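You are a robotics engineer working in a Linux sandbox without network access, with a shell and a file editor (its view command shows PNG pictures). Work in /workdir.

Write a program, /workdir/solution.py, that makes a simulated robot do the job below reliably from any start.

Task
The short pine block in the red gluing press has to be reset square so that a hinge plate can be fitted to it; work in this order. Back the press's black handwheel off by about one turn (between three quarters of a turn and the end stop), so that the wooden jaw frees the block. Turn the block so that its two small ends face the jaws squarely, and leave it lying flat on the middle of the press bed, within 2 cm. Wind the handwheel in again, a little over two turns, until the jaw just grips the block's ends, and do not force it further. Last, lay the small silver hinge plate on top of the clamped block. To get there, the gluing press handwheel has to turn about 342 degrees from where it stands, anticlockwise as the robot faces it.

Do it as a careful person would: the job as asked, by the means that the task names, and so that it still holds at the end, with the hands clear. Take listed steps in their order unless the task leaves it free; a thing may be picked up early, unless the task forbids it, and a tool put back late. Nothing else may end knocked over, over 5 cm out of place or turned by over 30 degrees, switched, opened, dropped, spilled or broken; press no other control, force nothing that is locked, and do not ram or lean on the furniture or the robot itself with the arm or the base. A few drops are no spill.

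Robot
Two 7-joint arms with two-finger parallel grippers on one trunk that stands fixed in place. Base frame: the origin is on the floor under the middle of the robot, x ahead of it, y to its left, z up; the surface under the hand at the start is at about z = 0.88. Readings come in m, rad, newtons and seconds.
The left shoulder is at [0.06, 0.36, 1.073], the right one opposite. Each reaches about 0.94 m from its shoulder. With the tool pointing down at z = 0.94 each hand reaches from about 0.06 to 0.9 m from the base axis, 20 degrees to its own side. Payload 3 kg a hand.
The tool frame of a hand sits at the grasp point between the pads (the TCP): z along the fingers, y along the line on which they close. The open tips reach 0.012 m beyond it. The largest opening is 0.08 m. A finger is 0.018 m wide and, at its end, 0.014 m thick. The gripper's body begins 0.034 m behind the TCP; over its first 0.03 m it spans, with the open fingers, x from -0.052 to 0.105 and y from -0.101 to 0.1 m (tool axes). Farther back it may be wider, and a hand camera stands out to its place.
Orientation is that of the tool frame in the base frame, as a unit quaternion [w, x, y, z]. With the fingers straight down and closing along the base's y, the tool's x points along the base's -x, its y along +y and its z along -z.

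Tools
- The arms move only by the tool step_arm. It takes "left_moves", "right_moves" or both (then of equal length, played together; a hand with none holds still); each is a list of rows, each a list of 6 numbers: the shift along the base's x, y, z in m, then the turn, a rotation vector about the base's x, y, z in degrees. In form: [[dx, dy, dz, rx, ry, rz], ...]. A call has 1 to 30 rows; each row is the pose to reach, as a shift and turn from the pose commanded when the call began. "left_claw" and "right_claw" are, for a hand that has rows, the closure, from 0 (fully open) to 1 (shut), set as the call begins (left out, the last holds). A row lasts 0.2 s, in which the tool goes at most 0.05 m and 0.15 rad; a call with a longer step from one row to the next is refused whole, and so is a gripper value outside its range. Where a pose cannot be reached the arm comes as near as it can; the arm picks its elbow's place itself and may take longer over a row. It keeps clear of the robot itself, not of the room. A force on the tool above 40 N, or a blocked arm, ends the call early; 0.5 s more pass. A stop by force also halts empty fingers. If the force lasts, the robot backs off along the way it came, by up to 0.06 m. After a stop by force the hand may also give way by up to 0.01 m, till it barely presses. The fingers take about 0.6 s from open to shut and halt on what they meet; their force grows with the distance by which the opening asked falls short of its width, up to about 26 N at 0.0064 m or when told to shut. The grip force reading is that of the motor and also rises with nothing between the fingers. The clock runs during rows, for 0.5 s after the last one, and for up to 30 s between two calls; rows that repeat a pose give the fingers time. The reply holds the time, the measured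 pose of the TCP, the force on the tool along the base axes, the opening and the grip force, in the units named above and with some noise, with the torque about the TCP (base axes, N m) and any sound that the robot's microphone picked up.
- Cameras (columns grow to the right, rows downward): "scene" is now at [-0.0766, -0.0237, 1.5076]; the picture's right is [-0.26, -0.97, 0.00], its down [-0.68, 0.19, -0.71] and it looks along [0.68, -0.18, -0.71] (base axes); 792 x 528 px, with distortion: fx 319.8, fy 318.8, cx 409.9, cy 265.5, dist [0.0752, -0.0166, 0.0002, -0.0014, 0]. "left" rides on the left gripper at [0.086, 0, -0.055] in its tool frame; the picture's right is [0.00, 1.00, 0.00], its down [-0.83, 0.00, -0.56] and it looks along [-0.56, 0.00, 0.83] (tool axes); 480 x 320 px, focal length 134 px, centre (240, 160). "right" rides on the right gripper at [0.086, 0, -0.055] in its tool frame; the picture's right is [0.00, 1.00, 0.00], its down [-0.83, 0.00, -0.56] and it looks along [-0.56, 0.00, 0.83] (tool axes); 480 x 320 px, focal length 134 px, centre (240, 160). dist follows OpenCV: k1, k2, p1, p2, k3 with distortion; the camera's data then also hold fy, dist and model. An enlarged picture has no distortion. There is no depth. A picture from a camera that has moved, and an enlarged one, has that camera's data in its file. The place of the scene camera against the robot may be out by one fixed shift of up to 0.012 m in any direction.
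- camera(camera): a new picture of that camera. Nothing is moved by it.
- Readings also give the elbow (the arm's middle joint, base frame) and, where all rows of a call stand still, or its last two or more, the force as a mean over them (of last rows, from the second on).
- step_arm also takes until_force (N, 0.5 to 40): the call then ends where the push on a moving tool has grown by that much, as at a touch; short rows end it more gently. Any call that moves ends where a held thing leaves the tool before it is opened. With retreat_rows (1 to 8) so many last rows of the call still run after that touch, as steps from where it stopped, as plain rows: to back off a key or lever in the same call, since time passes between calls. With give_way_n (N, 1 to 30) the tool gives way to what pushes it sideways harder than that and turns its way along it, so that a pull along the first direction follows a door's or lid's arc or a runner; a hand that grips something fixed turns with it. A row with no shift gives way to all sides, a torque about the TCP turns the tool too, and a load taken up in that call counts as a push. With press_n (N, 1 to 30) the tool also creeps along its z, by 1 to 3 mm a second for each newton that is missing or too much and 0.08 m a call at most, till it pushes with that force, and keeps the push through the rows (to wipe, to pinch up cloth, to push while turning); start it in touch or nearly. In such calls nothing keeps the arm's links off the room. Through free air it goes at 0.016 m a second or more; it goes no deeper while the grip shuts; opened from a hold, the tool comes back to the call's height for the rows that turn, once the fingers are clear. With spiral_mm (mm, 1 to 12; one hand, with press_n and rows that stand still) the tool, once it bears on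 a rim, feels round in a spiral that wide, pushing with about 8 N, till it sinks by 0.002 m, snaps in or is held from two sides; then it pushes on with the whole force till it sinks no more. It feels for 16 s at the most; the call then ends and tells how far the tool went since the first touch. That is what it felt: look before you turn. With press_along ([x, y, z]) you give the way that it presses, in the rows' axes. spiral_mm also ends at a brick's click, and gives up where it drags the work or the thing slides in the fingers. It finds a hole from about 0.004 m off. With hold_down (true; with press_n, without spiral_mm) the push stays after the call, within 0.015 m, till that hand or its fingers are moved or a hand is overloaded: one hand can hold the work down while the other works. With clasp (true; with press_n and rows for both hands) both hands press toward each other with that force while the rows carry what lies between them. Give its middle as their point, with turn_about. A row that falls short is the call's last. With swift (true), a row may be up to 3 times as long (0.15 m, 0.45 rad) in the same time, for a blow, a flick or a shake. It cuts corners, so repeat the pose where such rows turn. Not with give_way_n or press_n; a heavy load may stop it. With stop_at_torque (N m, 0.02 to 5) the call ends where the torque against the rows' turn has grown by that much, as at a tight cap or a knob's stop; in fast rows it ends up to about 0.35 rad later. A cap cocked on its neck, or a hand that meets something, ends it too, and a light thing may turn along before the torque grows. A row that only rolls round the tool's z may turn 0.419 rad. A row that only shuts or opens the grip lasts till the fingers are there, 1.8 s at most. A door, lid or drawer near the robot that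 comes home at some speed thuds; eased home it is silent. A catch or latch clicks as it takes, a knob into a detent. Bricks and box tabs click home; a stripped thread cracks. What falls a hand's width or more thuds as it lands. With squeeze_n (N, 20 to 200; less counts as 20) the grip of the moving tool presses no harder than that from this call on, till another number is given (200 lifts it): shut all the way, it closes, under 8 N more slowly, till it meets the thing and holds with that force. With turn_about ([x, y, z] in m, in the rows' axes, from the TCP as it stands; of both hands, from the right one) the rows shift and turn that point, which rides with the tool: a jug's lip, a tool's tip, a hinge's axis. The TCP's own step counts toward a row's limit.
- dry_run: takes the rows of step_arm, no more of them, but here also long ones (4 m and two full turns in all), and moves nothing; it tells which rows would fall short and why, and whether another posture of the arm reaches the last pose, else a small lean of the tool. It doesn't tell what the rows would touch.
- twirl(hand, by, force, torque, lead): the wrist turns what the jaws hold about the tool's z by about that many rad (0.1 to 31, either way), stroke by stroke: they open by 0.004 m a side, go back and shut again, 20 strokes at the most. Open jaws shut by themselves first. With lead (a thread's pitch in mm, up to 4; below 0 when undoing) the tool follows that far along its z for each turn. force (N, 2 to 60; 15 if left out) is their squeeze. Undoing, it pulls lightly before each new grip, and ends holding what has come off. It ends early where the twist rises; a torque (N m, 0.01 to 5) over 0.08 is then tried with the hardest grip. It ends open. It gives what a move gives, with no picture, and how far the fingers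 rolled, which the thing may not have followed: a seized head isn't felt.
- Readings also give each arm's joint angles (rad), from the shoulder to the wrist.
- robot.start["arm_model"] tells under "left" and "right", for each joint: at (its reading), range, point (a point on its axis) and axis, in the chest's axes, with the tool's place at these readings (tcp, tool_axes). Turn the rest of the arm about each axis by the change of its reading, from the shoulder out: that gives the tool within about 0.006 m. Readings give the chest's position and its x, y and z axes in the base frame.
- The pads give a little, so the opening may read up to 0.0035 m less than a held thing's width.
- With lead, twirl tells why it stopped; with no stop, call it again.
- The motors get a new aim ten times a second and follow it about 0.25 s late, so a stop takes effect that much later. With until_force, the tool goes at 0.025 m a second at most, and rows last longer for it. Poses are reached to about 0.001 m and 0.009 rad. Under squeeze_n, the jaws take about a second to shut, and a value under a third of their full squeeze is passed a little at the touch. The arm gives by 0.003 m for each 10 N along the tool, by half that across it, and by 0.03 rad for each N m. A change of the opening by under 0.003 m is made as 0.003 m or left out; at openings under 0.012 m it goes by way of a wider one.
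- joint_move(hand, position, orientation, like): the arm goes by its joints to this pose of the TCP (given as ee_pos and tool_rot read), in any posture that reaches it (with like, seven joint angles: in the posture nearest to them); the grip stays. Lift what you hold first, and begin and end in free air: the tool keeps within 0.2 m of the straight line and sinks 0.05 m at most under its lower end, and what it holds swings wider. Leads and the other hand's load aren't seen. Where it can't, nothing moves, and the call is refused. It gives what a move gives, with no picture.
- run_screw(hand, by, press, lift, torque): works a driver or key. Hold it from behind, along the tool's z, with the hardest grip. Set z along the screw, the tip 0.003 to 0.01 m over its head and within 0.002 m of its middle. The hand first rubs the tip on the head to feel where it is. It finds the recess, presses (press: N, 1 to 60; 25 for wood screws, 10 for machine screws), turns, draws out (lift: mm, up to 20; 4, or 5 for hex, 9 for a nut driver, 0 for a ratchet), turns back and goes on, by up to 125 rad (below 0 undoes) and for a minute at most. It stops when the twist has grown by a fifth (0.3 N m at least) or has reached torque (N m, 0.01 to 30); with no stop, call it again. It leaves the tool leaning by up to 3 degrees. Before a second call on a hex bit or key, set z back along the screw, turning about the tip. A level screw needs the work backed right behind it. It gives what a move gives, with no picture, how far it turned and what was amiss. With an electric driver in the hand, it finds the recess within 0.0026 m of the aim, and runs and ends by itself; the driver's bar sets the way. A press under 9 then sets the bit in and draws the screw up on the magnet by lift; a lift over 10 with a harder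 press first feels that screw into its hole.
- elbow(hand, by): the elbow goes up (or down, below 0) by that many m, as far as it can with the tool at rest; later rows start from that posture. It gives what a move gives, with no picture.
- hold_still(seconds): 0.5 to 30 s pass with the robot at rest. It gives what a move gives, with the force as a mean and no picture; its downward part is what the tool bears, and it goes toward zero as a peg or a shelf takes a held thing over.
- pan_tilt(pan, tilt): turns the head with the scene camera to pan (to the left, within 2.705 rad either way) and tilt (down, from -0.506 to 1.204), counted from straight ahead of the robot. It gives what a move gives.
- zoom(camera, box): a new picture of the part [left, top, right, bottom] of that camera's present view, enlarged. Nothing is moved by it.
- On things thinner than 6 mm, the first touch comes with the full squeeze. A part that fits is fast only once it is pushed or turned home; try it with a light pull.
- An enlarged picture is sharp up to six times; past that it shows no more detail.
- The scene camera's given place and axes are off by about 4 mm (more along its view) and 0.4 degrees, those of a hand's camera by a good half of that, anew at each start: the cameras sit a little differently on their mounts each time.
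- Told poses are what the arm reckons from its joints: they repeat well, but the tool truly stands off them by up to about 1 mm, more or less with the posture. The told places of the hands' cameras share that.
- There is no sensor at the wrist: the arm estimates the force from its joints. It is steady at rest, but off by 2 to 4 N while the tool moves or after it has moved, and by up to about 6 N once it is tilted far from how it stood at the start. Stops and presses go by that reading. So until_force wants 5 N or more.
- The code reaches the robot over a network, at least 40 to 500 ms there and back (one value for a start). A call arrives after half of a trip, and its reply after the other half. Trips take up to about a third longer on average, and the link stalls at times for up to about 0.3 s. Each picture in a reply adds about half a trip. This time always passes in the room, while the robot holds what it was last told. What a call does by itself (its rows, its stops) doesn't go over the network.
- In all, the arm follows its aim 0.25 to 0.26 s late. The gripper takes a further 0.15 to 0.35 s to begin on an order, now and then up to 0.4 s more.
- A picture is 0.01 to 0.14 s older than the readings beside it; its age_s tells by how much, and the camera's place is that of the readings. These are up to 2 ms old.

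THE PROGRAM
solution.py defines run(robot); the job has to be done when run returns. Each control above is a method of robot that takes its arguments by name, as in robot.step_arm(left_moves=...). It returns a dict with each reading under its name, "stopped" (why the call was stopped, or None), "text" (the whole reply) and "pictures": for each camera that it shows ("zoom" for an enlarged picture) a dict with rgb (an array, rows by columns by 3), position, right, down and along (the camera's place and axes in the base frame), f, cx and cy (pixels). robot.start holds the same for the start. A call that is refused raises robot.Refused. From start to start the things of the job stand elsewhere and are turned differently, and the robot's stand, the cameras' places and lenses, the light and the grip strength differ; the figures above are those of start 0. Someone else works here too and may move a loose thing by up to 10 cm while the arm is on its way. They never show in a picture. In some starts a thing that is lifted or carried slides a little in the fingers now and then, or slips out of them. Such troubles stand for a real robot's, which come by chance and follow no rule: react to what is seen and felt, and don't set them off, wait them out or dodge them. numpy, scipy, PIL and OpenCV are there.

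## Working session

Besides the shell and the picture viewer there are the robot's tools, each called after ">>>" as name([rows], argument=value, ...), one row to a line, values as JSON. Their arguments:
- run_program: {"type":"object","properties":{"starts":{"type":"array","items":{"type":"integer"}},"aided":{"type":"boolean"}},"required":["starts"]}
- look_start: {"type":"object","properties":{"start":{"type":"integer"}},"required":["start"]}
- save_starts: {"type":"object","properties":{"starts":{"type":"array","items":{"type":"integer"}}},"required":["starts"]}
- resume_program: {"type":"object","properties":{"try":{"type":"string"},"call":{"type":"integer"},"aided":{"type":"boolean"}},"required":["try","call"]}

Start 0 reads:
time_s: 0.0
left_ee_pos: [0.6391, 0.1096, 1.1409]
left_tool_rot: [0.0, 0.0, 1.0, 0.0]
left_ft_force: [0.0, 0.0, 0.0]
left_ft_torque: [0.0, 0.0, 0.0]
left_finger_gap: 0.0801
left_grasp_force: 0.0
left_joint angles: [0.34, 0.225, 0.077, 1.597, -0.017, 1.321, 0.419]
left_elbow: [0.1999, 0.304, 1.363]
right_ee_pos: [0.5403, -0.4257, 1.1515]
right_tool_rot: [0.0, 0.0, 1.0, 0.0]
right_ft_force: [0.0, 0.0, 0.0]
right_ft_torque: [0.0, 0.0, 0.0]
right_finger_gap: 0.0801
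right_grasp_force: 0.1
right_joint angles: [-0.141, -0.236, 0.003, 2.124, 0.002, 1.255, -0.138]
right_elbow: [0.0661, -0.3609, 1.4001]
chest position: [0.0, -0.0, 1.0728]
chest axes: [[1.0, 0.0, 0.0], [0.0, 1.0, 0.0], [0.0, 0.0, 1.0]]
head pan, tilt: [-0.265, 0.787]
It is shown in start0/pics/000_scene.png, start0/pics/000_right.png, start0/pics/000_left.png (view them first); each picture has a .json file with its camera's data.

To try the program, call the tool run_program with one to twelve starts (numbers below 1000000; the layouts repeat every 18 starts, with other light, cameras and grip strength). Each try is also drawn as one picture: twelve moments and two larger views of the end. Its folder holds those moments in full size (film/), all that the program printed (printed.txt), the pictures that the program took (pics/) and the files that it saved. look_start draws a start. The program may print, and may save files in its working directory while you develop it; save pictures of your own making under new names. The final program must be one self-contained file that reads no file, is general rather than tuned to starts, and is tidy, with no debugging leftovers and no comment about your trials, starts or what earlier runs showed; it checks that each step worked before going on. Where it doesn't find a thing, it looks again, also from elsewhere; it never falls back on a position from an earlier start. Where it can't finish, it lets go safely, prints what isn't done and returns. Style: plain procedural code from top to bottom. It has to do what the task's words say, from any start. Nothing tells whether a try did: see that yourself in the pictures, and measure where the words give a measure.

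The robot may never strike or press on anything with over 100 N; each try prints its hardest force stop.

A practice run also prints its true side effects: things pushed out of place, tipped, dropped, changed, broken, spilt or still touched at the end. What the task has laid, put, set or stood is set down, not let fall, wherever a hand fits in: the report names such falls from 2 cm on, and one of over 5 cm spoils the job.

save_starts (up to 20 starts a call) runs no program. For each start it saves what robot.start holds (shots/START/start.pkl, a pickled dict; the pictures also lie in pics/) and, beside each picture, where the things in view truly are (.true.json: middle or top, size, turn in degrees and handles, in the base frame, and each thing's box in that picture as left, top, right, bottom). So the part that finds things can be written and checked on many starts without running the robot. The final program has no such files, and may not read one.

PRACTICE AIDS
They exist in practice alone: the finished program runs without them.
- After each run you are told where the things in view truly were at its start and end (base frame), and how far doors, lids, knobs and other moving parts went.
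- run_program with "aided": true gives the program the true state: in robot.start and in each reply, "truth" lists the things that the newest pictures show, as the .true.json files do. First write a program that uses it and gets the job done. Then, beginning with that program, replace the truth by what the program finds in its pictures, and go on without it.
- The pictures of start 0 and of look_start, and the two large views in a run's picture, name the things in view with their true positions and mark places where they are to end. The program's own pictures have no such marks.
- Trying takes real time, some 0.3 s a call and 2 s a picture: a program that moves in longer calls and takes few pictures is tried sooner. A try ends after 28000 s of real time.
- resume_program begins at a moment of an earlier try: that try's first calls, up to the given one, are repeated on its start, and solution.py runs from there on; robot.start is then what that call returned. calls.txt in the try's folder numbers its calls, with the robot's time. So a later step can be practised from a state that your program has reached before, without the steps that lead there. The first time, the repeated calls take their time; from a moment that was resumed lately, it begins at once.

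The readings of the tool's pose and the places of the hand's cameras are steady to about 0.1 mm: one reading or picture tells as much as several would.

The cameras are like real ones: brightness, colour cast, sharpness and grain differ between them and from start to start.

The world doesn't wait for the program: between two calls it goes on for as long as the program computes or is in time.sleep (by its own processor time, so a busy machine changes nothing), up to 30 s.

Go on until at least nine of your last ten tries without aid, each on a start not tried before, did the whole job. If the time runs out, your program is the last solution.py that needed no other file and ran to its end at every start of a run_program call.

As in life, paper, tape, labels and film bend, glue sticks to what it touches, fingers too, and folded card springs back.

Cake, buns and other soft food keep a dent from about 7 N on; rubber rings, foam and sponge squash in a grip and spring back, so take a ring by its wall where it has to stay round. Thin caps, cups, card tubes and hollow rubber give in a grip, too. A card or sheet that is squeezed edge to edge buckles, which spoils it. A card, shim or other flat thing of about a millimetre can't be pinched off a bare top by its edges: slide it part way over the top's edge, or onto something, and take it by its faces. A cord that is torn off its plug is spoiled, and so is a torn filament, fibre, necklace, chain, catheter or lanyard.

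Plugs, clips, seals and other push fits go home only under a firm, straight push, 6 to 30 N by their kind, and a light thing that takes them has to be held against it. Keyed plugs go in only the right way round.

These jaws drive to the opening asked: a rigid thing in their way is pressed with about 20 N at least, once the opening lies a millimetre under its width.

```bash
cd /workdir; ls -laR . | head -50; cat start0/pics/*.json; nproc; free -g
```

```text
.:
total 16
drwxr-xr-x  4 agent agent 4096 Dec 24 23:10 .
drwxr-xr-x 22 root  root  4096 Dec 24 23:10 ..
drwxr-xr-x  2 agent agent 4096 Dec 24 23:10 pics
drwxr-xr-x  3 agent agent 4096 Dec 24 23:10 start0

./pics:
total 8
drwxr-xr-x 2 agent agent 4096 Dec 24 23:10 .
drwxr-xr-x 4 agent agent 4096 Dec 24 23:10 ..

./start0:
total 12
drwxr-xr-x 3 agent agent 4096 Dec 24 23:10 .
drwxr-xr-x 4 agent agent 4096 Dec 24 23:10 ..
drwxr-xr-x 2 agent agent 4096 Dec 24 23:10 pics

./start0/pics:
total 1104
drwxr-xr-x 2 agent agent   4096 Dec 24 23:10 .
drwxr-xr-x 3 agent agent   4096 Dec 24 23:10 ..
-rw-r--r-- 1 agent agent    197 Jan  1  1970 000_left.json
-rw-r--r-- 1 agent agent 245034 Jan  1  1970 000_left.png
-rw-r--r-- 1 agent agent    194 Jan  1  1970 000_right.json
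-rw-r--r-- 1 agent agent 238269 Jan  1  1970 000_right.png
-rw-r--r-- 1 agent agent    280 Jan  1  1970 000_scene.json
-rw-r--r-- 1 agent agent 620696 Jan  1  1970 000_scene.png
{"position": [0.5532, 0.1104, 1.1958], "right": [-0.0004, 1.0, -0.0006], "down": [0.8265, 0.0005, 0.5629], "along": [0.5629, -0.0003, -0.8265], "f": 134.3, "cx": 240.0, "cy": 160.0, "age_s": 0.049}{"position": [0.4543, -0.4248, 1.2058], "right": [-0.0006, 1.0, -0.0], "down": [0.8269, 0.0005, 0.5624], "along": [0.5624, 0.0003, -0.8269], "f": 134.3, "cx": 240.0, "cy": 160.0, "age_s": 0.046}{"position": [-0.0766, -0.0237, 1.5076], "right": [-0.2617, -0.9651, 0.0], "down": [-0.6831, 0.1852, -0.7064], "along": [0.6818, -0.1849, -0.7078], "f": 319.8, "cx": 409.9, "cy": 265.5, "fy": 318.8, "dist": [0.0752, -0.0166, 0.0002, -0.0014, 0], "model": "radial", "age_s": 0.046}2
               total        used        free      shared  buff/cache   available
Mem:               3           0           3           0           0           3
Swap:              0           0           0
```

View /workdir/start0/pics/000_scene.png

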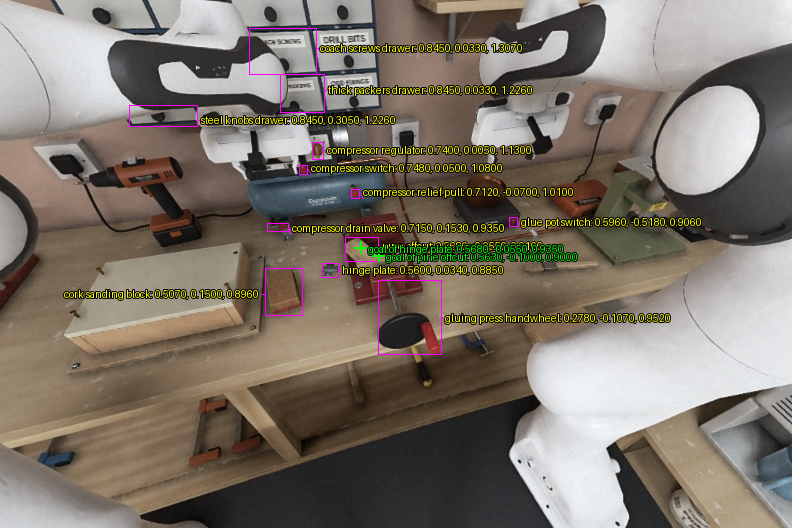

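View /workdir/start0/pics/000_right.png

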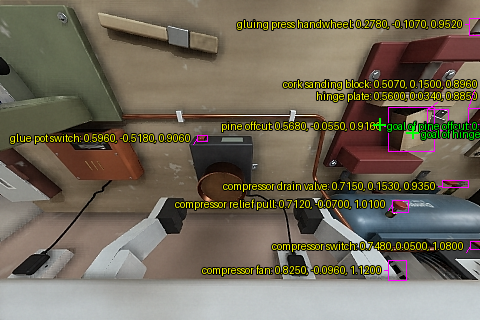

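View /workdir/start0/pics/000_left.png

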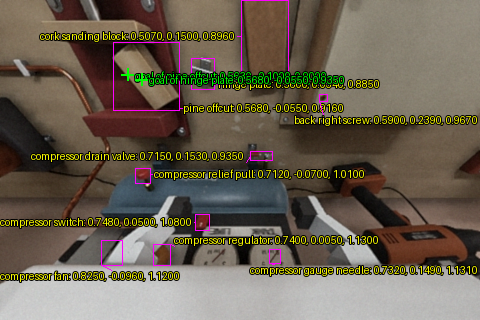

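>>> save_starts(starts=[0,1,2,3,4,5,6,7,8,9,10,11,12,13,14,15,16,17])

```text
shots/0: start.pkl, pics/000_scene.true.json, pics/000_right.true.json, pics/000_left.true.json
shots/1: start.pkl, pics/000_scene.true.json, pics/000_right.true.json, pics/000_left.true.json
shots/2: start.pkl, pics/000_scene.true.json, pics/000_right.true.json, pics/000_left.true.json
shots/3: start.pkl, pics/000_scene.true.json, pics/000_right.true.json, pics/000_left.true.json
shots/4: start.pkl, pics/000_scene.true.json, pics/000_right.true.json, pics/000_left.true.json
shots/5: start.pkl, pics/000_scene.true.json, pics/000_right.true.json, pics/000_left.true.json
shots/6: start.pkl, pics/000_scene.true.json, pics/000_right.true.json, pics/000_left.true.json
shots/7: start.pkl, pics/000_scene.true.json, pics/000_right.true.json, pics/000_left.true.json
shots/8: start.pkl, pics/000_scene.true.json, pics/000_right.true.json, pics/000_left.true.json
shots/9: start.pkl, pics/000_scene.true.json, pics/000_right.true.json, pics/000_left.true.json
shots/10: start.pkl, pics/000_scene.true.json, pics/000_right.true.json, pics/000_left.true.json
shots/11: start.pkl, pics/000_scene.true.json, pics/000_right.true.json, pics/000_left.true.json
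shots/12: start.pkl, pics/000_scene.true.json, pics/000_right.true.json, pics/000_left.true.json
shots/13: start.pkl, pics/000_scene.true.json, pics/000_right.true.json, pics/000_left.true.json
shots/14: start.pkl, pics/000_scene.true.json, pics/000_right.true.json, pics/000_left.true.json
shots/15: start.pkl, pics/000_scene.true.json, pics/000_right.true.json, pics/000_left.true.json
shots/16: start.pkl, pics/000_scene.true.json, pics/000_right.true.json, pics/000_left.true.json
shots/17: start.pkl, pics/000_scene.true.json, pics/000_right.true.json, pics/000_left.true.json
```

```bash
cd /workdir; ls -R shots/0; cat shots/0/pics/000_scene.true.json; python3 -c "
import pickle
d=pickle.load(open('shots/0/start.pkl','rb'))
for k,v in d.items():
    if k=='pictures':
        for c,p in v.items(): print(c,{a:(b.shape if a=='rgb' else b) for a,b in p.items()})
    else: print(k,':',v)
"; python3 -V; pip list 2>/dev/null
```

```text
shots/0:
pics
start.pkl

shots/0/pics:
000_left.json
000_left.png
000_left.true.json
000_right.json
000_right.png
000_right.true.json
000_scene.json
000_scene.png
000_scene.true.json
{"time_s": 0.0, "things": [{"name": "gluing press handwheel", "centre": [0.278, -0.107, 0.952], "handles": [[0.24, -0.143, 0.964]], "moves": "turns", "axis": [1.0, 0.0, 0.0], "pivot": [0.28, -0.1, 0.95], "now": 432.0, "shut_open": [0.0, 1080.0], "box": [378, 280, 441, 354]}, {"name": "pine offcut", "centre": [0.568, -0.055, 0.916], "size": [0.09, 0.044, 0.032], "yaw": 26.0, "tilt": 0, "foot_top_z": [0.9, 0.932], "box": [345, 237, 378, 261]}, {"name": "gluing press bed", "top": [0.563, -0.1, 0.9], "size": [0.128, 0.112], "yaw": -90.0}, {"name": "hinge plate", "centre": [0.56, 0.034, 0.885], "size": [0.042, 0.05, 0.01], "yaw": -105.0, "tilt": 0, "foot_top_z": [0.88,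 0.89], "box": [322, 263, 338, 277]}, {"name": "compressor gauge needle", "centre": [0.732, 0.149, 1.131], "moves": "turns", "axis": [1.0, 0.0, 0.0], "pivot": [0.735, 0.145, 1.135], "now": -0.0, "shut_open": [0.0, 270.0]}, {"name": "compressor switch", "centre": [0.748, 0.05, 1.08], "handles": [[0.744, 0.05, 1.088]], "moves": "turns", "axis": [0.0, 1.0, 0.0], "pivot": [0.748, 0.05, 1.08], "now": -7.0, "shut_open": [-7.0, 7.0], "box": [299, 165, 307, 174]}, {"name": "compressor regulator", "centre": [0.74, 0.005, 1.13], "handles": [[0.736, 0.005, 1.13]], "moves": "turns", "axis": [1.0, 0.0, 0.0], "pivot": [0.752, 0.005, 1.13], "now": -0.0, "shut_open": [0.0, 180.0], "box": [312, 142, 323, 159]}, {"name": "back right screw", "centre": [0.59, 0.239, 0.967], "moves": "turns", "axis": [0.0, 0.0, -1.0], "pivot": [0.59, 0.239, 0.968], "now": 1800.0, "shut_open": [0.0, 1800.0]}, {"name": "compressor drain valve", "centre": [0.715, 0.153, 0.935], "handles": [[0.713, 0.143, 0.935]], "moves": "turns", "axis": [-1.0, 0.0, 0.0], "pivot": [0.727, 0.17, 0.935], "now": -0.0, "shut_open": [0.0, 90.0], "box": [267, 223, 288, 231]}, {"name": "compressor relief pull", "centre": [0.712, -0.07, 1.01], "handles": [[0.711, -0.07, 1.01]], "moves": "slides", "axis": [-1.0, 0.0, 0.0], "now": -0.0, "shut_open": [0.0, 0.008], "box": [351, 189, 359, 198]}, {"name": "thick packers drawer", "centre": [0.845, 0.033, 1.226], "handles": [[0.755, 0.033, 1.228]], "moves": "slides", "axis": [-1.0, 0.0, 0.0], "now": -0.0, "shut_open": [0.0, 0.13], "box": [280, 74, 324, 112]}, {"name": "glue pot switch", "centre": [0.596, -0.518, 0.906], "handles": [[0.592, -0.518, 0.916]], "moves": "turns", "axis": [0.0, 1.0, 0.0], "pivot": [0.596, -0.518, 0.906], "now": -7.0, "shut_open": [-7.0, 7.0], "box": [509, 217, 517,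 226]}, {"name": "coach screws drawer", "centre": [0.845, 0.033, 1.307], "handles": [[0.755, 0.033, 1.31]], "moves": "slides", "axis": [-1.0, 0.0, 0.0], "now": 0.0, "shut_open": [0.0, 0.13], "box": [249, 28, 316, 74]}, {"name": "compressor fan", "centre": [0.825, -0.096, 1.12], "moves": "turns", "axis": [0.0, -1.0, 0.0], "pivot": [0.825, -0.098, 1.12], "now": 0.0, "shut_open": [0.0, 360.0]}, {"name": "cork sanding block", "centre": [0.507, 0.15, 0.896], "size": [0.112, 0.066, 0.032], "yaw": 8.0, "tilt": 0, "foot_top_z": [0.88, 0.912], "box": [265, 268, 302, 315]}, {"name": "steel knobs drawer", "centre": [0.845, 0.305, 1.226], "handles": [[0.755, 0.305, 1.228]], "moves": "slides", "axis": [-1.0, 0.0, 0.0], "now": 0.0, "shut_open": [0.0, 0.13], "box": [129, 105, 197, 126]}]}stopped : None
text : time_s: 0.0
left_ee_pos: [0.6391, 0.1096, 1.1409]
left_tool_rot: [0.0, 0.0, 1.0, 0.0]
left_ft_force: [0.0, 0.0, 0.0]
left_ft_torque: [0.0, 0.0, 0.0]
left_finger_gap: 0.0801
left_grasp_force: 0.0
left_joint angles: [0.34, 0.225, 0.077, 1.597, -0.017, 1.321, 0.419]
left_elbow: [0.1999, 0.304, 1.363]
right_ee_pos: [0.5403, -0.4257, 1.1515]
right_tool_rot: [0.0, 0.0, 1.0, 0.0]
right_ft_force: [0.0, 0.0, 0.0]
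right_ft_torque: [0.0, 0.0, 0.0]
right_finger_gap: 0.0801
right_grasp_force: 0.1
right_joint angles: [-0.141, -0.236, 0.003, 2.124, 0.002, 1.255, -0.138]
right_elbow: [0.0661, -0.3609, 1.4001]
chest position: [0.0, -0.0, 1.0728]
chest axes: [[1.0, 0.0, 0.0], [0.0, 1.0, 0.0], [0.0, 0.0, 1.0]]
head pan, tilt: [-0.265, 0.787]
time_s : 0.0
left_ee_pos : [0.6391, 0.1096, 1.1409]
left_tool_rot : [0.0, 0.0, 1.0, 0.0]
left_ft_force : [0.0, 0.0, 0.0]
left_ft_torque : [0.0, 0.0, 0.0]
left_finger_gap : 0.0801
left_grasp_force : 0.0
left_joint angles : [0.34, 0.225, 0.077, 1.597, -0.017, 1.321, 0.419]
left_elbow : [0.1999, 0.304, 1.363]
right_ee_pos : [0.5403, -0.4257, 1.1515]
right_tool_rot : [0.0, 0.0, 1.0, 0.0]
right_ft_force : [0.0, 0.0, 0.0]
right_ft_torque : [0.0, 0.0, 0.0]
right_finger_gap : 0.0801
right_grasp_force : 0.1
right_joint angles : [-0.141, -0.236, 0.003, 2.124, 0.002, 1.255, -0.138]
right_elbow : [0.0661, -0.3609, 1.4001]
chest position : [0.0, -0.0, 1.0728]
chest axes : [[1.0, 0.0, 0.0], [0.0, 1.0, 0.0], [0.0, 0.0, 1.0]]
head pan, tilt : [-0.265, 0.787]
scene {'position': array([-0.0766, -0.0237,  1.5076]), 'right': array([-0.2617, -0.9651,  0.    ]), 'down': array([-0.6831,  0.1852, -0.7064]), 'along': array([ 0.6818, -0.1849, -0.7078]), 'f': 319.8, 'cx': 409.9, 'cy': 265.5, 'fy': 318.8, 'dist': array([ 0.0752, -0.0166,  0.0002, -0.0014,  0.    ]), 'model': 'radial', 'age_s': 0.046, 'rgb': (528, 792, 3)}
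right {'position': array([ 0.4543, -0.4248,  1.2058]), 'right': array([-6.e-04,  1.e+00, -0.e+00]), 'down': array([8.269e-01, 5.000e-04, 5.624e-01]), 'along': array([ 5.624e-01,  3.000e-04, -8.269e-01]), 'f': 134.3, 'cx': 240.0, 'cy': 160.0, 'age_s': 0.046, 'rgb': (320, 480, 3)}
left {'position': array([0.5532, 0.1104, 1.1958]), 'right': array([-4.e-04,  1.e+00, -6.e-04]), 'down': array([8.265e-01, 5.000e-04, 5.629e-01]), 'along': array([ 5.629e-01, -3.000e-04, -8.265e-01]), 'f': 134.3, 'cx': 240.0, 'cy': 160.0, 'age_s': 0.049, 'rgb': (320, 480, 3)}
arm_model : {'left': {'at': [0.34016, 0.22427, 0.07645, 1.59663, -0.01745, 1.32139, 0.41905], 'range': [[-2.86234, 2.86234], [-1.72788, 1.72788], [-2.86234, 2.86234], [0.10472, 3.03687], [-2.86234, 2.86234], [-0.57596, 3.12414], [-3.64774, 2.07694]], 'point': [[0.06, 0.36, 0.0], [0.06, 0.36, 0.0], [0.1263, 0.3366, 0.3081], [0.1998, 0.3039, 0.2898], [0.5589, 0.1455, 0.2749], [0.5589, 0.1455, 0.2749], [0.6392, 0.1097, 0.1679]], 'axis': [[0.0, 0.0, -1.0], [0.3336, 0.9427, 0.0], [-0.2097, 0.0742, -0.9749], [0.4029, 0.9151, -0.017], [-0.8852, 0.3943, 0.247], [0.4069, 0.9135, -0.0001], [0.0002, 0.0, 1.0]], 'slides': [False, False, False, False, False, False, False], 'tcp': [0.6392, 0.1097, 0.0679], 'tool_axes': [[-1.0, -0.0001, 0.0002], [-0.0001, 1.0, 0.0], [-0.0002, 0.0, -1.0]]}, 'right': {'at': [-0.14067, -0.23649, 0.00419, 2.12354, 0.00122, 1.25472, -0.13736], 'range': [[-2.86234, 2.86234], [-1.72788, 1.72788], [-2.86234, 2.86234], [0.10472, 3.03687], [-2.86234, 2.86234], [-0.57596, 3.12414], [-3.64774, 2.07694]], 'point': [[0.06, -0.36, 0.0], [0.06, -0.36, 0.0], [-0.0133, -0.3496, 0.3072], [0.0662, -0.3605, 0.3265], [0.4531, -0.4137, 0.2855], [0.4531, -0.4137, 0.2855], [0.5403, -0.4257, 0.1784]], 'axis': [[0.0, 0.0, 1.0], [0.1402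, 0.9901, 0.0], [-0.2319, 0.0328, 0.9722], [0.1361, 0.9907, -0.001], [0.9415, -0.1297, -0.3111], [0.1365, 0.9906, 0.0002], [-0.0003, 0.0002, -1.0]], 'slides': [False, False, False, False, False, False, False], 'tcp': [0.5403, -0.4257, 0.0784], 'tool_axes': [[-1.0, -0.0004, 0.0003], [-0.0004, 1.0, 0.0002], [-0.0003, 0.0002, -1.0]]}}
Python 3.13.15
```

```bash
cd /workdir; python3 -c "
import pickle,json
for s in range(18):
    d=pickle.load(open(f'shots/{s}/start.pkl','rb'))
    T={}
    for c in ['scene','left','right']:
        for t in json.load(open(f'shots/{s}/pics/000_{c}.true.json'))['things']: T.setdefault(t['name'],t)
    print('==',s,d['left_ee_pos'],d['right_ee_pos'],d['chest position'],d['head pan, tilt'], d['pictures']['scene']['position'],d['pictures']['scene']['f'],d['pictures']['left']['f'],d['pictures']['scene']['rgb'].shape)
    for n in ['gluing press handwheel','pine offcut','gluing press bed','hinge plate','cork sanding block']:
        t=dict(T.get(n,{})); t.pop('box',None); print('  ',t)
"; python3 -c "import cv2,scipy,numpy;print(cv2.__version__,scipy.__version__,numpy.__version__)"
```

```text
== 0 [0.6391, 0.1096, 1.1409] [0.5403, -0.4257, 1.1515] [0.0, -0.0, 1.0728] [-0.265, 0.787] [-0.0766 -0.0237  1.5076] 319.8 134.3 (528, 792, 3)
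   {'name': 'gluing press handwheel', 'centre': [0.278, -0.107, 0.952], 'handles': [[0.24, -0.143, 0.964]], 'moves': 'turns', 'axis': [1.0, 0.0, 0.0], 'pivot': [0.28, -0.1, 0.95], 'now': 432.0, 'shut_open': [0.0, 1080.0]}
   {'name': 'pine offcut', 'centre': [0.568, -0.055, 0.916], 'size': [0.09, 0.044, 0.032], 'yaw': 26.0, 'tilt': 0, 'foot_top_z': [0.9, 0.932]}
   {'name': 'gluing press bed', 'top': [0.563, -0.1, 0.9], 'size': [0.128, 0.112], 'yaw': -90.0}
   {'name': 'hinge plate', 'centre': [0.56, 0.034, 0.885], 'size': [0.042, 0.05, 0.01], 'yaw': -105.0, 'tilt': 0, 'foot_top_z': [0.88, 0.89]}
   {'name': 'cork sanding block', 'centre': [0.507, 0.15, 0.896], 'size': [0.112, 0.066, 0.032], 'yaw': 8.0, 'tilt': 0, 'foot_top_z': [0.88, 0.912]}
== 1 [0.6659, 0.2093, 1.1454] [0.4257, -0.2869, 1.1761] [0.0001, -0.0001, 1.0731] [-0.138, 0.969] [-0.0857 -0.0109  1.4921] 326.6 134.3 (528, 792, 3)
   {'name': 'gluing press handwheel', 'centre': [0.328, -0.107, 0.952], 'handles': [[0.29, -0.143, 0.964]], 'moves': 'turns', 'axis': [1.0, 0.0, 0.0], 'pivot': [0.33, -0.1, 0.95], 'now': 432.0, 'shut_open': [0.0, 1080.0]}
   {'name': 'pine offcut', 'centre': [0.618, -0.055, 0.916], 'size': [0.09, 0.044, 0.032], 'yaw': 26.0, 'tilt': 0, 'foot_top_z': [0.9, 0.932]}
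   {'name': 'gluing press bed', 'top': [0.613, -0.1, 0.9], 'size': [0.128, 0.112], 'yaw': -90.0}
   {'name': 'hinge plate', 'centre': [0.659, 0.087, 0.885], 'size': [0.042, 0.05, 0.01], 'yaw': -79.0, 'tilt': 0, 'foot_top_z': [0.88, 0.89]}
   {}
== 2 [0.5042, 0.1196, 1.1318] [0.5391, -0.363, 1.1584] [-0.0, 0.0001, 1.0732] [-0.122, 0.958] [-0.0848 -0.0098  1.4929] 362.8 134.3 (528, 792, 3)
   {'name': 'gluing press handwheel', 'centre': [0.328, -0.107, 0.952], 'handles': [[0.29, -0.143, 0.964]], 'moves': 'turns', 'axis': [1.0, 0.0, 0.0], 'pivot': [0.33, -0.1, 0.95], 'now': 432.0, 'shut_open': [0.0, 1080.0]}
   {'name': 'pine offcut', 'centre': [0.618, -0.055, 0.916], 'size': [0.09, 0.044, 0.032], 'yaw': 26.0, 'tilt': 0, 'foot_top_z': [0.9, 0.932]}
   {'name': 'gluing press bed', 'top': [0.613, -0.1, 0.9], 'size': [0.128, 0.112], 'yaw': -90.0}
   {'name': 'hinge plate', 'centre': [0.601, 0.128, 0.885], 'size': [0.042, 0.05, 0.01], 'yaw': 16.0, 'tilt': 0, 'foot_top_z': [0.88, 0.89]}
   {'name': 'cork sanding block', 'centre': [0.44, 0.1, 0.896], 'size': [0.112, 0.066, 0.032], 'yaw': 8.0, 'tilt': 0, 'foot_top_z': [0.88, 0.912]}
== 3 [0.58, 0.1402, 1.1985] [0.4728, -0.2354, 1.2076] [-0.0001, 0.0, 1.0731] [0.232, 0.764] [-0.0747  0.0212  1.5095] 356.7 134.3 (528, 792, 3)
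   {'name': 'gluing press handwheel', 'centre': [0.328, -0.057, 0.952], 'handles': [[0.29, -0.093, 0.964]], 'moves': 'turns', 'axis': [1.0, 0.0, 0.0], 'pivot': [0.33, -0.05, 0.95], 'now': 432.0, 'shut_open': [0.0, 1080.0]}
   {'name': 'pine offcut', 'centre': [0.618, -0.005, 0.916], 'size': [0.09, 0.044, 0.032], 'yaw': 26.0, 'tilt': 0, 'foot_top_z': [0.9, 0.932]}
   {'name': 'gluing press bed', 'top': [0.613, -0.05, 0.9], 'size': [0.128, 0.112], 'yaw': -90.0}
   {'name': 'hinge plate', 'centre': [0.692, 0.095, 0.885], 'size': [0.042, 0.05, 0.01], 'yaw': -155.0, 'tilt': 0, 'foot_top_z': [0.88, 0.89]}
   {'name': 'cork sanding block', 'centre': [0.44, 0.112, 0.896], 'size': [0.112, 0.066, 0.032], 'yaw': 8.0, 'tilt': 0, 'foot_top_z': [0.88, 0.912]}
== 4 [0.5357, 0.2048, 1.1334] [0.5276, -0.2655, 1.2148] [-0.0, 0.0, 1.0729] [-0.314, 0.834] [-0.0804 -0.0271  1.5033] 338.7 134.3 (528, 792, 3)
   {'name': 'gluing press handwheel', 'centre': [0.228, -0.057, 0.952], 'handles': [[0.19, -0.093, 0.964]], 'moves': 'turns', 'axis': [1.0, 0.0, 0.0], 'pivot': [0.23, -0.05, 0.95], 'now': 432.0, 'shut_open': [0.0, 1080.0]}
   {'name': 'pine offcut', 'centre': [0.518, -0.005, 0.916], 'size': [0.09, 0.044, 0.032], 'yaw': 26.0, 'tilt': 0, 'foot_top_z': [0.9, 0.932]}
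   {'name': 'gluing press bed', 'top': [0.513, -0.05, 0.9], 'size': [0.128, 0.112], 'yaw': -90.0}
   {'name': 'hinge plate', 'centre': [0.424, 0.081, 0.885], 'size': [0.042, 0.05, 0.01], 'yaw': -118.0, 'tilt': 0, 'foot_top_z': [0.88, 0.89]}
   {'name': 'cork sanding block', 'centre': [0.405, 0.2, 0.896], 'size': [0.112, 0.066, 0.032], 'yaw': 8.0, 'tilt': 0, 'foot_top_z': [0.88, 0.912]}
== 5 [0.3329, 0.0446, 1.1808] [0.5255, -0.3267, 1.1841] [-0.0, 0.0, 1.0729] [-0.401, 0.841] [-0.0835 -0.0342  1.5028] 386.8 134.3 (528, 792, 3)
   {'name': 'gluing press handwheel', 'centre': [0.278, -0.107, 0.952], 'handles': [[0.24, -0.143, 0.964]], 'moves': 'turns', 'axis': [1.0, 0.0, 0.0], 'pivot': [0.28, -0.1, 0.95], 'now': 432.0, 'shut_open': [0.0, 1080.0]}
   {'name': 'pine offcut', 'centre': [0.568, -0.055, 0.916], 'size': [0.09, 0.044, 0.032], 'yaw': 26.0, 'tilt': 0, 'foot_top_z': [0.9, 0.932]}
   {'name': 'gluing press bed', 'top': [0.563, -0.1, 0.9], 'size': [0.128, 0.112], 'yaw': -90.0}
   {'name': 'hinge plate', 'centre': [0.605, 0.078, 0.885], 'size': [0.042, 0.05, 0.01], 'yaw': -121.0, 'tilt': 0, 'foot_top_z': [0.88, 0.89]}
   {'name': 'cork sanding block', 'centre': [0.468, 0.15, 0.896], 'size': [0.112, 0.066, 0.032], 'yaw': 8.0, 'tilt': 0, 'foot_top_z': [0.88, 0.912]}
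== 6 [0.3323, 0.0478, 1.1551] [0.4128, -0.3246, 1.2088] [-0.0, 0.0002, 1.073] [-0.131, 1.049] [-0.0914 -0.0095  1.486 ] 309.2 134.3 (528, 792, 3)
   {'name': 'gluing press handwheel', 'centre': [0.278, -0.107, 0.952], 'handles': [[0.24, -0.143, 0.964]], 'moves': 'turns', 'axis': [1.0, 0.0, 0.0], 'pivot': [0.28, -0.1, 0.95], 'now': 432.0, 'shut_open': [0.0, 1080.0]}
   {'name': 'pine offcut', 'centre': [0.568, -0.055, 0.916], 'size': [0.09, 0.044, 0.032], 'yaw': 26.0, 'tilt': 0, 'foot_top_z': [0.9, 0.932]}
   {'name': 'gluing press bed', 'top': [0.563, -0.1, 0.9], 'size': [0.128, 0.112], 'yaw': -90.0}
   {'name': 'hinge plate', 'centre': [0.461, -0.208, 0.885], 'size': [0.042, 0.05, 0.01], 'yaw': -70.0, 'tilt': 0, 'foot_top_z': [0.88, 0.89]}
   {'name': 'cork sanding block', 'centre': [0.39, 0.032, 0.896], 'size': [0.112, 0.066, 0.032], 'yaw': 8.0, 'tilt': 0, 'foot_top_z': [0.88, 0.912]}
== 7 [0.551, 0.2471, 1.1349] [0.5276, -0.1981, 1.2044] [0.0, 0.0, 1.073] [0.003, 0.778] [-7.3000e-02  3.0000e-04  1.5083e+00] 333.8 134.3 (528, 792, 3)
   {'name': 'gluing press handwheel', 'centre': [0.278, -0.057, 0.952], 'handles': [[0.24, -0.093, 0.964]], 'moves': 'turns', 'axis': [1.0, 0.0, 0.0], 'pivot': [0.28, -0.05, 0.95], 'now': 432.0, 'shut_open': [0.0, 1080.0]}
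   {'name': 'pine offcut', 'centre': [0.568, -0.005, 0.916], 'size': [0.09, 0.044, 0.032], 'yaw': 26.0, 'tilt': 0, 'foot_top_z': [0.9, 0.932]}
   {'name': 'gluing press bed', 'top': [0.563, -0.05, 0.9], 'size': [0.128, 0.112], 'yaw': -90.0}
   {'name': 'hinge plate', 'centre': [0.694, 0.151, 0.885], 'size': [0.042, 0.05, 0.01], 'yaw': 142.0, 'tilt': 0, 'foot_top_z': [0.88, 0.89]}
   {'name': 'cork sanding block', 'centre': [0.503, 0.2, 0.896], 'size': [0.112, 0.066, 0.032], 'yaw': 8.0, 'tilt': 0, 'foot_top_z': [0.88, 0.912]}
== 8 [0.6531, 0.1425, 1.14] [0.4707, -0.3863, 1.1137] [-0.0001, -0.0, 1.0731] [-0.15, 0.897] [-0.081  -0.0125  1.498 ] 349.4 134.3 (528, 792, 3)
   {'name': 'gluing press handwheel', 'centre': [0.328, -0.107, 0.952], 'handles': [[0.29, -0.143, 0.964]], 'moves': 'turns', 'axis': [1.0, 0.0, 0.0], 'pivot': [0.33, -0.1, 0.95], 'now': 432.0, 'shut_open': [0.0, 1080.0]}
   {'name': 'pine offcut', 'centre': [0.618, -0.055, 0.916], 'size': [0.09, 0.044, 0.032], 'yaw': 26.0, 'tilt': 0, 'foot_top_z': [0.9, 0.932]}
   {'name': 'gluing press bed', 'top': [0.613, -0.1, 0.9], 'size': [0.128, 0.112], 'yaw': -90.0}
   {'name': 'hinge plate', 'centre': [0.388, 0.025, 0.885], 'size': [0.042, 0.05, 0.01], 'yaw': -38.0, 'tilt': 0, 'foot_top_z': [0.88, 0.89]}
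   {'name': 'cork sanding block', 'centre': [0.44, 0.116, 0.896], 'size': [0.112, 0.066, 0.032], 'yaw': 8.0, 'tilt': 0, 'foot_top_z': [0.88, 0.912]}
== 9 [0.6411, 0.1352, 1.1812] [0.5553, -0.4109, 1.1395] [0.0, -0.0, 1.0732] [0.25, 0.791] [-0.0764  0.0222  1.5072] 312.0 134.3 (528, 792, 3)
   {'name': 'gluing press handwheel', 'centre': [0.278, -0.107, 0.952], 'handles': [[0.24, -0.143, 0.964]], 'moves': 'turns', 'axis': [1.0, 0.0, 0.0], 'pivot': [0.28, -0.1, 0.95], 'now': 432.0, 'shut_open': [0.0, 1080.0]}
   {'name': 'pine offcut', 'centre': [0.568, -0.055, 0.916], 'size': [0.09, 0.044, 0.032], 'yaw': 26.0, 'tilt': 0, 'foot_top_z': [0.9, 0.932]}
   {'name': 'gluing press bed', 'top': [0.563, -0.1, 0.9], 'size': [0.128, 0.112], 'yaw': -90.0}
   {'name': 'hinge plate', 'centre': [0.377, 0.065, 0.885], 'size': [0.042, 0.05, 0.01], 'yaw': -91.0, 'tilt': 0, 'foot_top_z': [0.88, 0.89]}
   {}
== 10 [0.5579, 0.1252, 1.1084] [0.4618, -0.351, 1.1143] [0.0, -0.0, 1.0732] [-0.278, 0.871] [-0.0816 -0.0234  1.5002] 380.2 134.3 (528, 792, 3)
   {'name': 'gluing press handwheel', 'centre': [0.228, -0.107, 0.952], 'handles': [[0.19, -0.143, 0.964]], 'moves': 'turns', 'axis': [1.0, 0.0, 0.0], 'pivot': [0.23, -0.1, 0.95], 'now': 432.0, 'shut_open': [0.0, 1080.0]}
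   {'name': 'pine offcut', 'centre': [0.518, -0.055, 0.916], 'size': [0.09, 0.044, 0.032], 'yaw': 26.0, 'tilt': 0, 'foot_top_z': [0.9, 0.932]}
   {'name': 'gluing press bed', 'top': [0.513, -0.1, 0.9], 'size': [0.128, 0.112], 'yaw': -90.0}
   {'name': 'hinge plate', 'centre': [0.604, 0.094, 0.885], 'size': [0.042, 0.05, 0.01], 'yaw': -40.0, 'tilt': 0, 'foot_top_z': [0.88, 0.89]}
   {'name': 'cork sanding block', 'centre': [0.34, 0.029, 0.896], 'size': [0.112, 0.066, 0.032], 'yaw': 8.0, 'tilt': 0, 'foot_top_z': [0.88, 0.912]}
== 11 [0.4678, 0.1281, 1.1817] [0.5733, -0.3486, 1.1105] [0.0001, 0.0, 1.0729] [-0.209, 0.871] [-0.0802 -0.0179  1.5002] 406.4 134.3 (528, 792, 3)
   {'name': 'gluing press handwheel', 'centre': [0.228, -0.057, 0.952], 'handles': [[0.19, -0.093, 0.964]], 'moves': 'turns', 'axis': [1.0, 0.0, 0.0], 'pivot': [0.23, -0.05, 0.95], 'now': 432.0, 'shut_open': [0.0, 1080.0]}
   {'name': 'pine offcut', 'centre': [0.517, -0.105, 0.916], 'size': [0.09, 0.044, 0.032], 'yaw': 26.0, 'tilt': 0, 'foot_top_z': [0.9, 0.932]}
   {'name': 'gluing press bed', 'top': [0.513, -0.05, 0.9], 'size': [0.128, 0.112], 'yaw': -90.0}
   {'name': 'hinge plate', 'centre': [0.617, 0.212, 0.885], 'size': [0.042, 0.05, 0.01], 'yaw': -126.0, 'tilt': 0, 'foot_top_z': [0.88, 0.89]}
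   {'name': 'cork sanding block', 'centre': [0.467, 0.2, 0.896], 'size': [0.112, 0.066, 0.032], 'yaw': 8.0, 'tilt': 0, 'foot_top_z': [0.88, 0.912]}
== 12 [0.498, 0.209, 1.1852] [0.5837, -0.2266, 1.1555] [0.0, 0.0001, 1.073] [0.229, 0.942] [-0.0852  0.0184  1.4942] 321.3 134.3 (528, 792, 3)
   {'name': 'gluing press handwheel', 'centre': [0.278, -0.057, 0.952], 'handles': [[0.24, -0.093, 0.964]], 'moves': 'turns', 'axis': [1.0, 0.0, 0.0], 'pivot': [0.28, -0.05, 0.95], 'now': 432.0, 'shut_open': [0.0, 1080.0]}
   {'name': 'pine offcut', 'centre': [0.568, -0.005, 0.916], 'size': [0.09, 0.044, 0.032], 'yaw': 26.0, 'tilt': 0, 'foot_top_z': [0.9, 0.932]}
   {'name': 'gluing press bed', 'top': [0.563, -0.05, 0.9], 'size': [0.128, 0.112], 'yaw': -90.0}
   {'name': 'hinge plate', 'centre': [0.605, 0.128, 0.885], 'size': [0.042, 0.05, 0.01], 'yaw': 11.0, 'tilt': 0, 'foot_top_z': [0.88, 0.89]}
   {'name': 'cork sanding block', 'centre': [0.39, 0.086, 0.896], 'size': [0.112, 0.066, 0.032], 'yaw': 8.0, 'tilt': 0, 'foot_top_z': [0.88, 0.912]}
== 13 [0.5827, 0.133, 1.114] [0.4899, -0.3155, 1.1478] [-0.0001, 0.0001, 1.0731] [0.19, 0.88] [-0.0805  0.016   1.4994] 295.3 134.3 (528, 792, 3)
   {'name': 'gluing press handwheel', 'centre': [0.228, -0.107, 0.952], 'handles': [[0.19, -0.143, 0.964]], 'moves': 'turns', 'axis': [1.0, 0.0, 0.0], 'pivot': [0.23, -0.1, 0.95], 'now': 432.0, 'shut_open': [0.0, 1080.0]}
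   {'name': 'pine offcut', 'centre': [0.518, -0.055, 0.916], 'size': [0.09, 0.044, 0.032], 'yaw': 26.0, 'tilt': 0, 'foot_top_z': [0.9, 0.932]}
   {'name': 'gluing press bed', 'top': [0.513, -0.1, 0.9], 'size': [0.128, 0.112], 'yaw': -90.0}
   {'name': 'hinge plate', 'centre': [0.631, 0.099, 0.885], 'size': [0.042, 0.05, 0.01], 'yaw': -128.0, 'tilt': 0, 'foot_top_z': [0.88, 0.89]}
   {'name': 'cork sanding block', 'centre': [0.372, 0.15, 0.896], 'size': [0.112, 0.066, 0.032], 'yaw': 8.0, 'tilt': 0, 'foot_top_z': [0.88, 0.912]}
== 14 [0.6175, 0.2029, 1.1578] [0.4747, -0.2008, 1.1998] [0.0, -0.0, 1.0731] [0.002, 0.951] [-8.3700e-02  1.0000e-04  1.4935e+00] 401.0 134.3 (528, 792, 3)
   {'name': 'gluing press handwheel', 'centre': [0.328, -0.057, 0.952], 'handles': [[0.29, -0.093, 0.964]], 'moves': 'turns', 'axis': [1.0, 0.0, 0.0], 'pivot': [0.33, -0.05, 0.95], 'now': 432.0, 'shut_open': [0.0, 1080.0]}
   {'name': 'pine offcut', 'centre': [0.618, -0.005, 0.916], 'size': [0.09, 0.044, 0.032], 'yaw': 26.0, 'tilt': 0, 'foot_top_z': [0.9, 0.932]}
   {'name': 'gluing press bed', 'top': [0.613, -0.05, 0.9], 'size': [0.128, 0.112], 'yaw': -90.0}
   {'name': 'hinge plate', 'centre': [0.685, 0.128, 0.885], 'size': [0.042, 0.05, 0.01], 'yaw': -83.0, 'tilt': 0, 'foot_top_z': [0.88, 0.89]}
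   {'name': 'cork sanding block', 'centre': [0.475, 0.2, 0.896], 'size': [0.112, 0.066, 0.032], 'yaw': 8.0, 'tilt': 0, 'foot_top_z': [0.88, 0.912]}
== 15 [0.5699, 0.0279, 1.1098] [0.5015, -0.4645, 1.1602] [-0.0, -0.0, 1.0731] [0.042, 1.021] [-0.0889  0.0031  1.488 ] 346.4 134.3 (528, 792, 3)
   {'name': 'gluing press handwheel', 'centre': [0.278, -0.157, 0.952], 'handles': [[0.24, -0.193, 0.964]], 'moves': 'turns', 'axis': [1.0, 0.0, 0.0], 'pivot': [0.28, -0.15, 0.95], 'now': 432.0, 'shut_open': [0.0, 1080.0]}
   {'name': 'pine offcut', 'centre': [0.568, -0.105, 0.916], 'size': [0.09, 0.044, 0.032], 'yaw': 26.0, 'tilt': 0, 'foot_top_z': [0.9, 0.932]}
   {'name': 'gluing press bed', 'top': [0.563, -0.15, 0.9], 'size': [0.128, 0.112], 'yaw': -90.0}
   {'name': 'hinge plate', 'centre': [0.651, -0.025, 0.885], 'size': [0.042, 0.05, 0.01], 'yaw': 18.0, 'tilt': 0, 'foot_top_z': [0.88, 0.89]}
   {'name': 'cork sanding block', 'centre': [0.39, 0.024, 0.896], 'size': [0.112, 0.066, 0.032], 'yaw': 8.0, 'tilt': 0, 'foot_top_z': [0.88, 0.912]}
== 16 [0.6011, 0.1095, 1.1516] [0.4847, -0.2929, 1.1846] [-0.0001, 0.0002, 1.0732] [-0.258, 0.78] [-0.076  -0.0232  1.5081] 398.4 134.3 (528, 792, 3)
   {'name': 'gluing press handwheel', 'centre': [0.328, -0.107, 0.952], 'handles': [[0.29, -0.143, 0.964]], 'moves': 'turns', 'axis': [1.0, 0.0, 0.0], 'pivot': [0.33, -0.1, 0.95], 'now': 432.0, 'shut_open': [0.0, 1080.0]}
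   {'name': 'pine offcut', 'centre': [0.618, -0.055, 0.916], 'size': [0.09, 0.044, 0.032], 'yaw': 26.0, 'tilt': 0, 'foot_top_z': [0.9, 0.932]}
   {'name': 'gluing press bed', 'top': [0.613, -0.1, 0.9], 'size': [0.128, 0.112], 'yaw': -90.0}
   {'name': 'hinge plate', 'centre': [0.565, 0.009, 0.885], 'size': [0.042, 0.05, 0.01], 'yaw': 119.0, 'tilt': 0, 'foot_top_z': [0.88, 0.89]}
   {'name': 'cork sanding block', 'centre': [0.559, 0.15, 0.896], 'size': [0.112, 0.066, 0.032], 'yaw': 8.0, 'tilt': 0, 'foot_top_z': [0.88, 0.912]}
== 17 [0.4736, 0.1064, 1.214] [0.5373, -0.3005, 1.2113] [0.0, -0.0, 1.0731] [0.105, 0.805] [-0.0749  0.0094  1.506 ] 343.3 134.3 (528, 792, 3)
   {'name': 'gluing press handwheel', 'centre': [0.278, -0.107, 0.952], 'handles': [[0.24, -0.143, 0.964]], 'moves': 'turns', 'axis': [1.0, 0.0, 0.0], 'pivot': [0.28, -0.1, 0.95], 'now': 432.0, 'shut_open': [0.0, 1080.0]}
   {'name': 'pine offcut', 'centre': [0.568, -0.055, 0.916], 'size': [0.09, 0.044, 0.032], 'yaw': 26.0, 'tilt': 0, 'foot_top_z': [0.9, 0.932]}
   {'name': 'gluing press bed', 'top': [0.563, -0.1, 0.9], 'size': [0.128, 0.112], 'yaw': -90.0}
   {'name': 'hinge plate', 'centre': [0.674, 0.129, 0.885], 'size': [0.042, 0.05, 0.01], 'yaw': -6.0, 'tilt': 0, 'foot_top_z': [0.88, 0.89]}
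   {'name': 'cork sanding block', 'centre': [0.506, 0.15, 0.896], 'size': [0.112, 0.066, 0.032], 'yaw': 8.0, 'tilt': 0, 'foot_top_z': [0.88, 0.912]}
4.12.0 1.16.1 2.3.5
```

```bash
cd /workdir; mkdir -p v; python3 -c "
from PIL import Image
for k in range(3):
    W=Image.new('RGB',(792*2,528*3))
    for i in range(6):
        W.paste(Image.open(f'shots/{k*6+i}/pics/000_scene.png'),(792*(i%2),528*(i//2)))
    W.save(f'v/m{k}.png')
"
```

```text
(no output)
```

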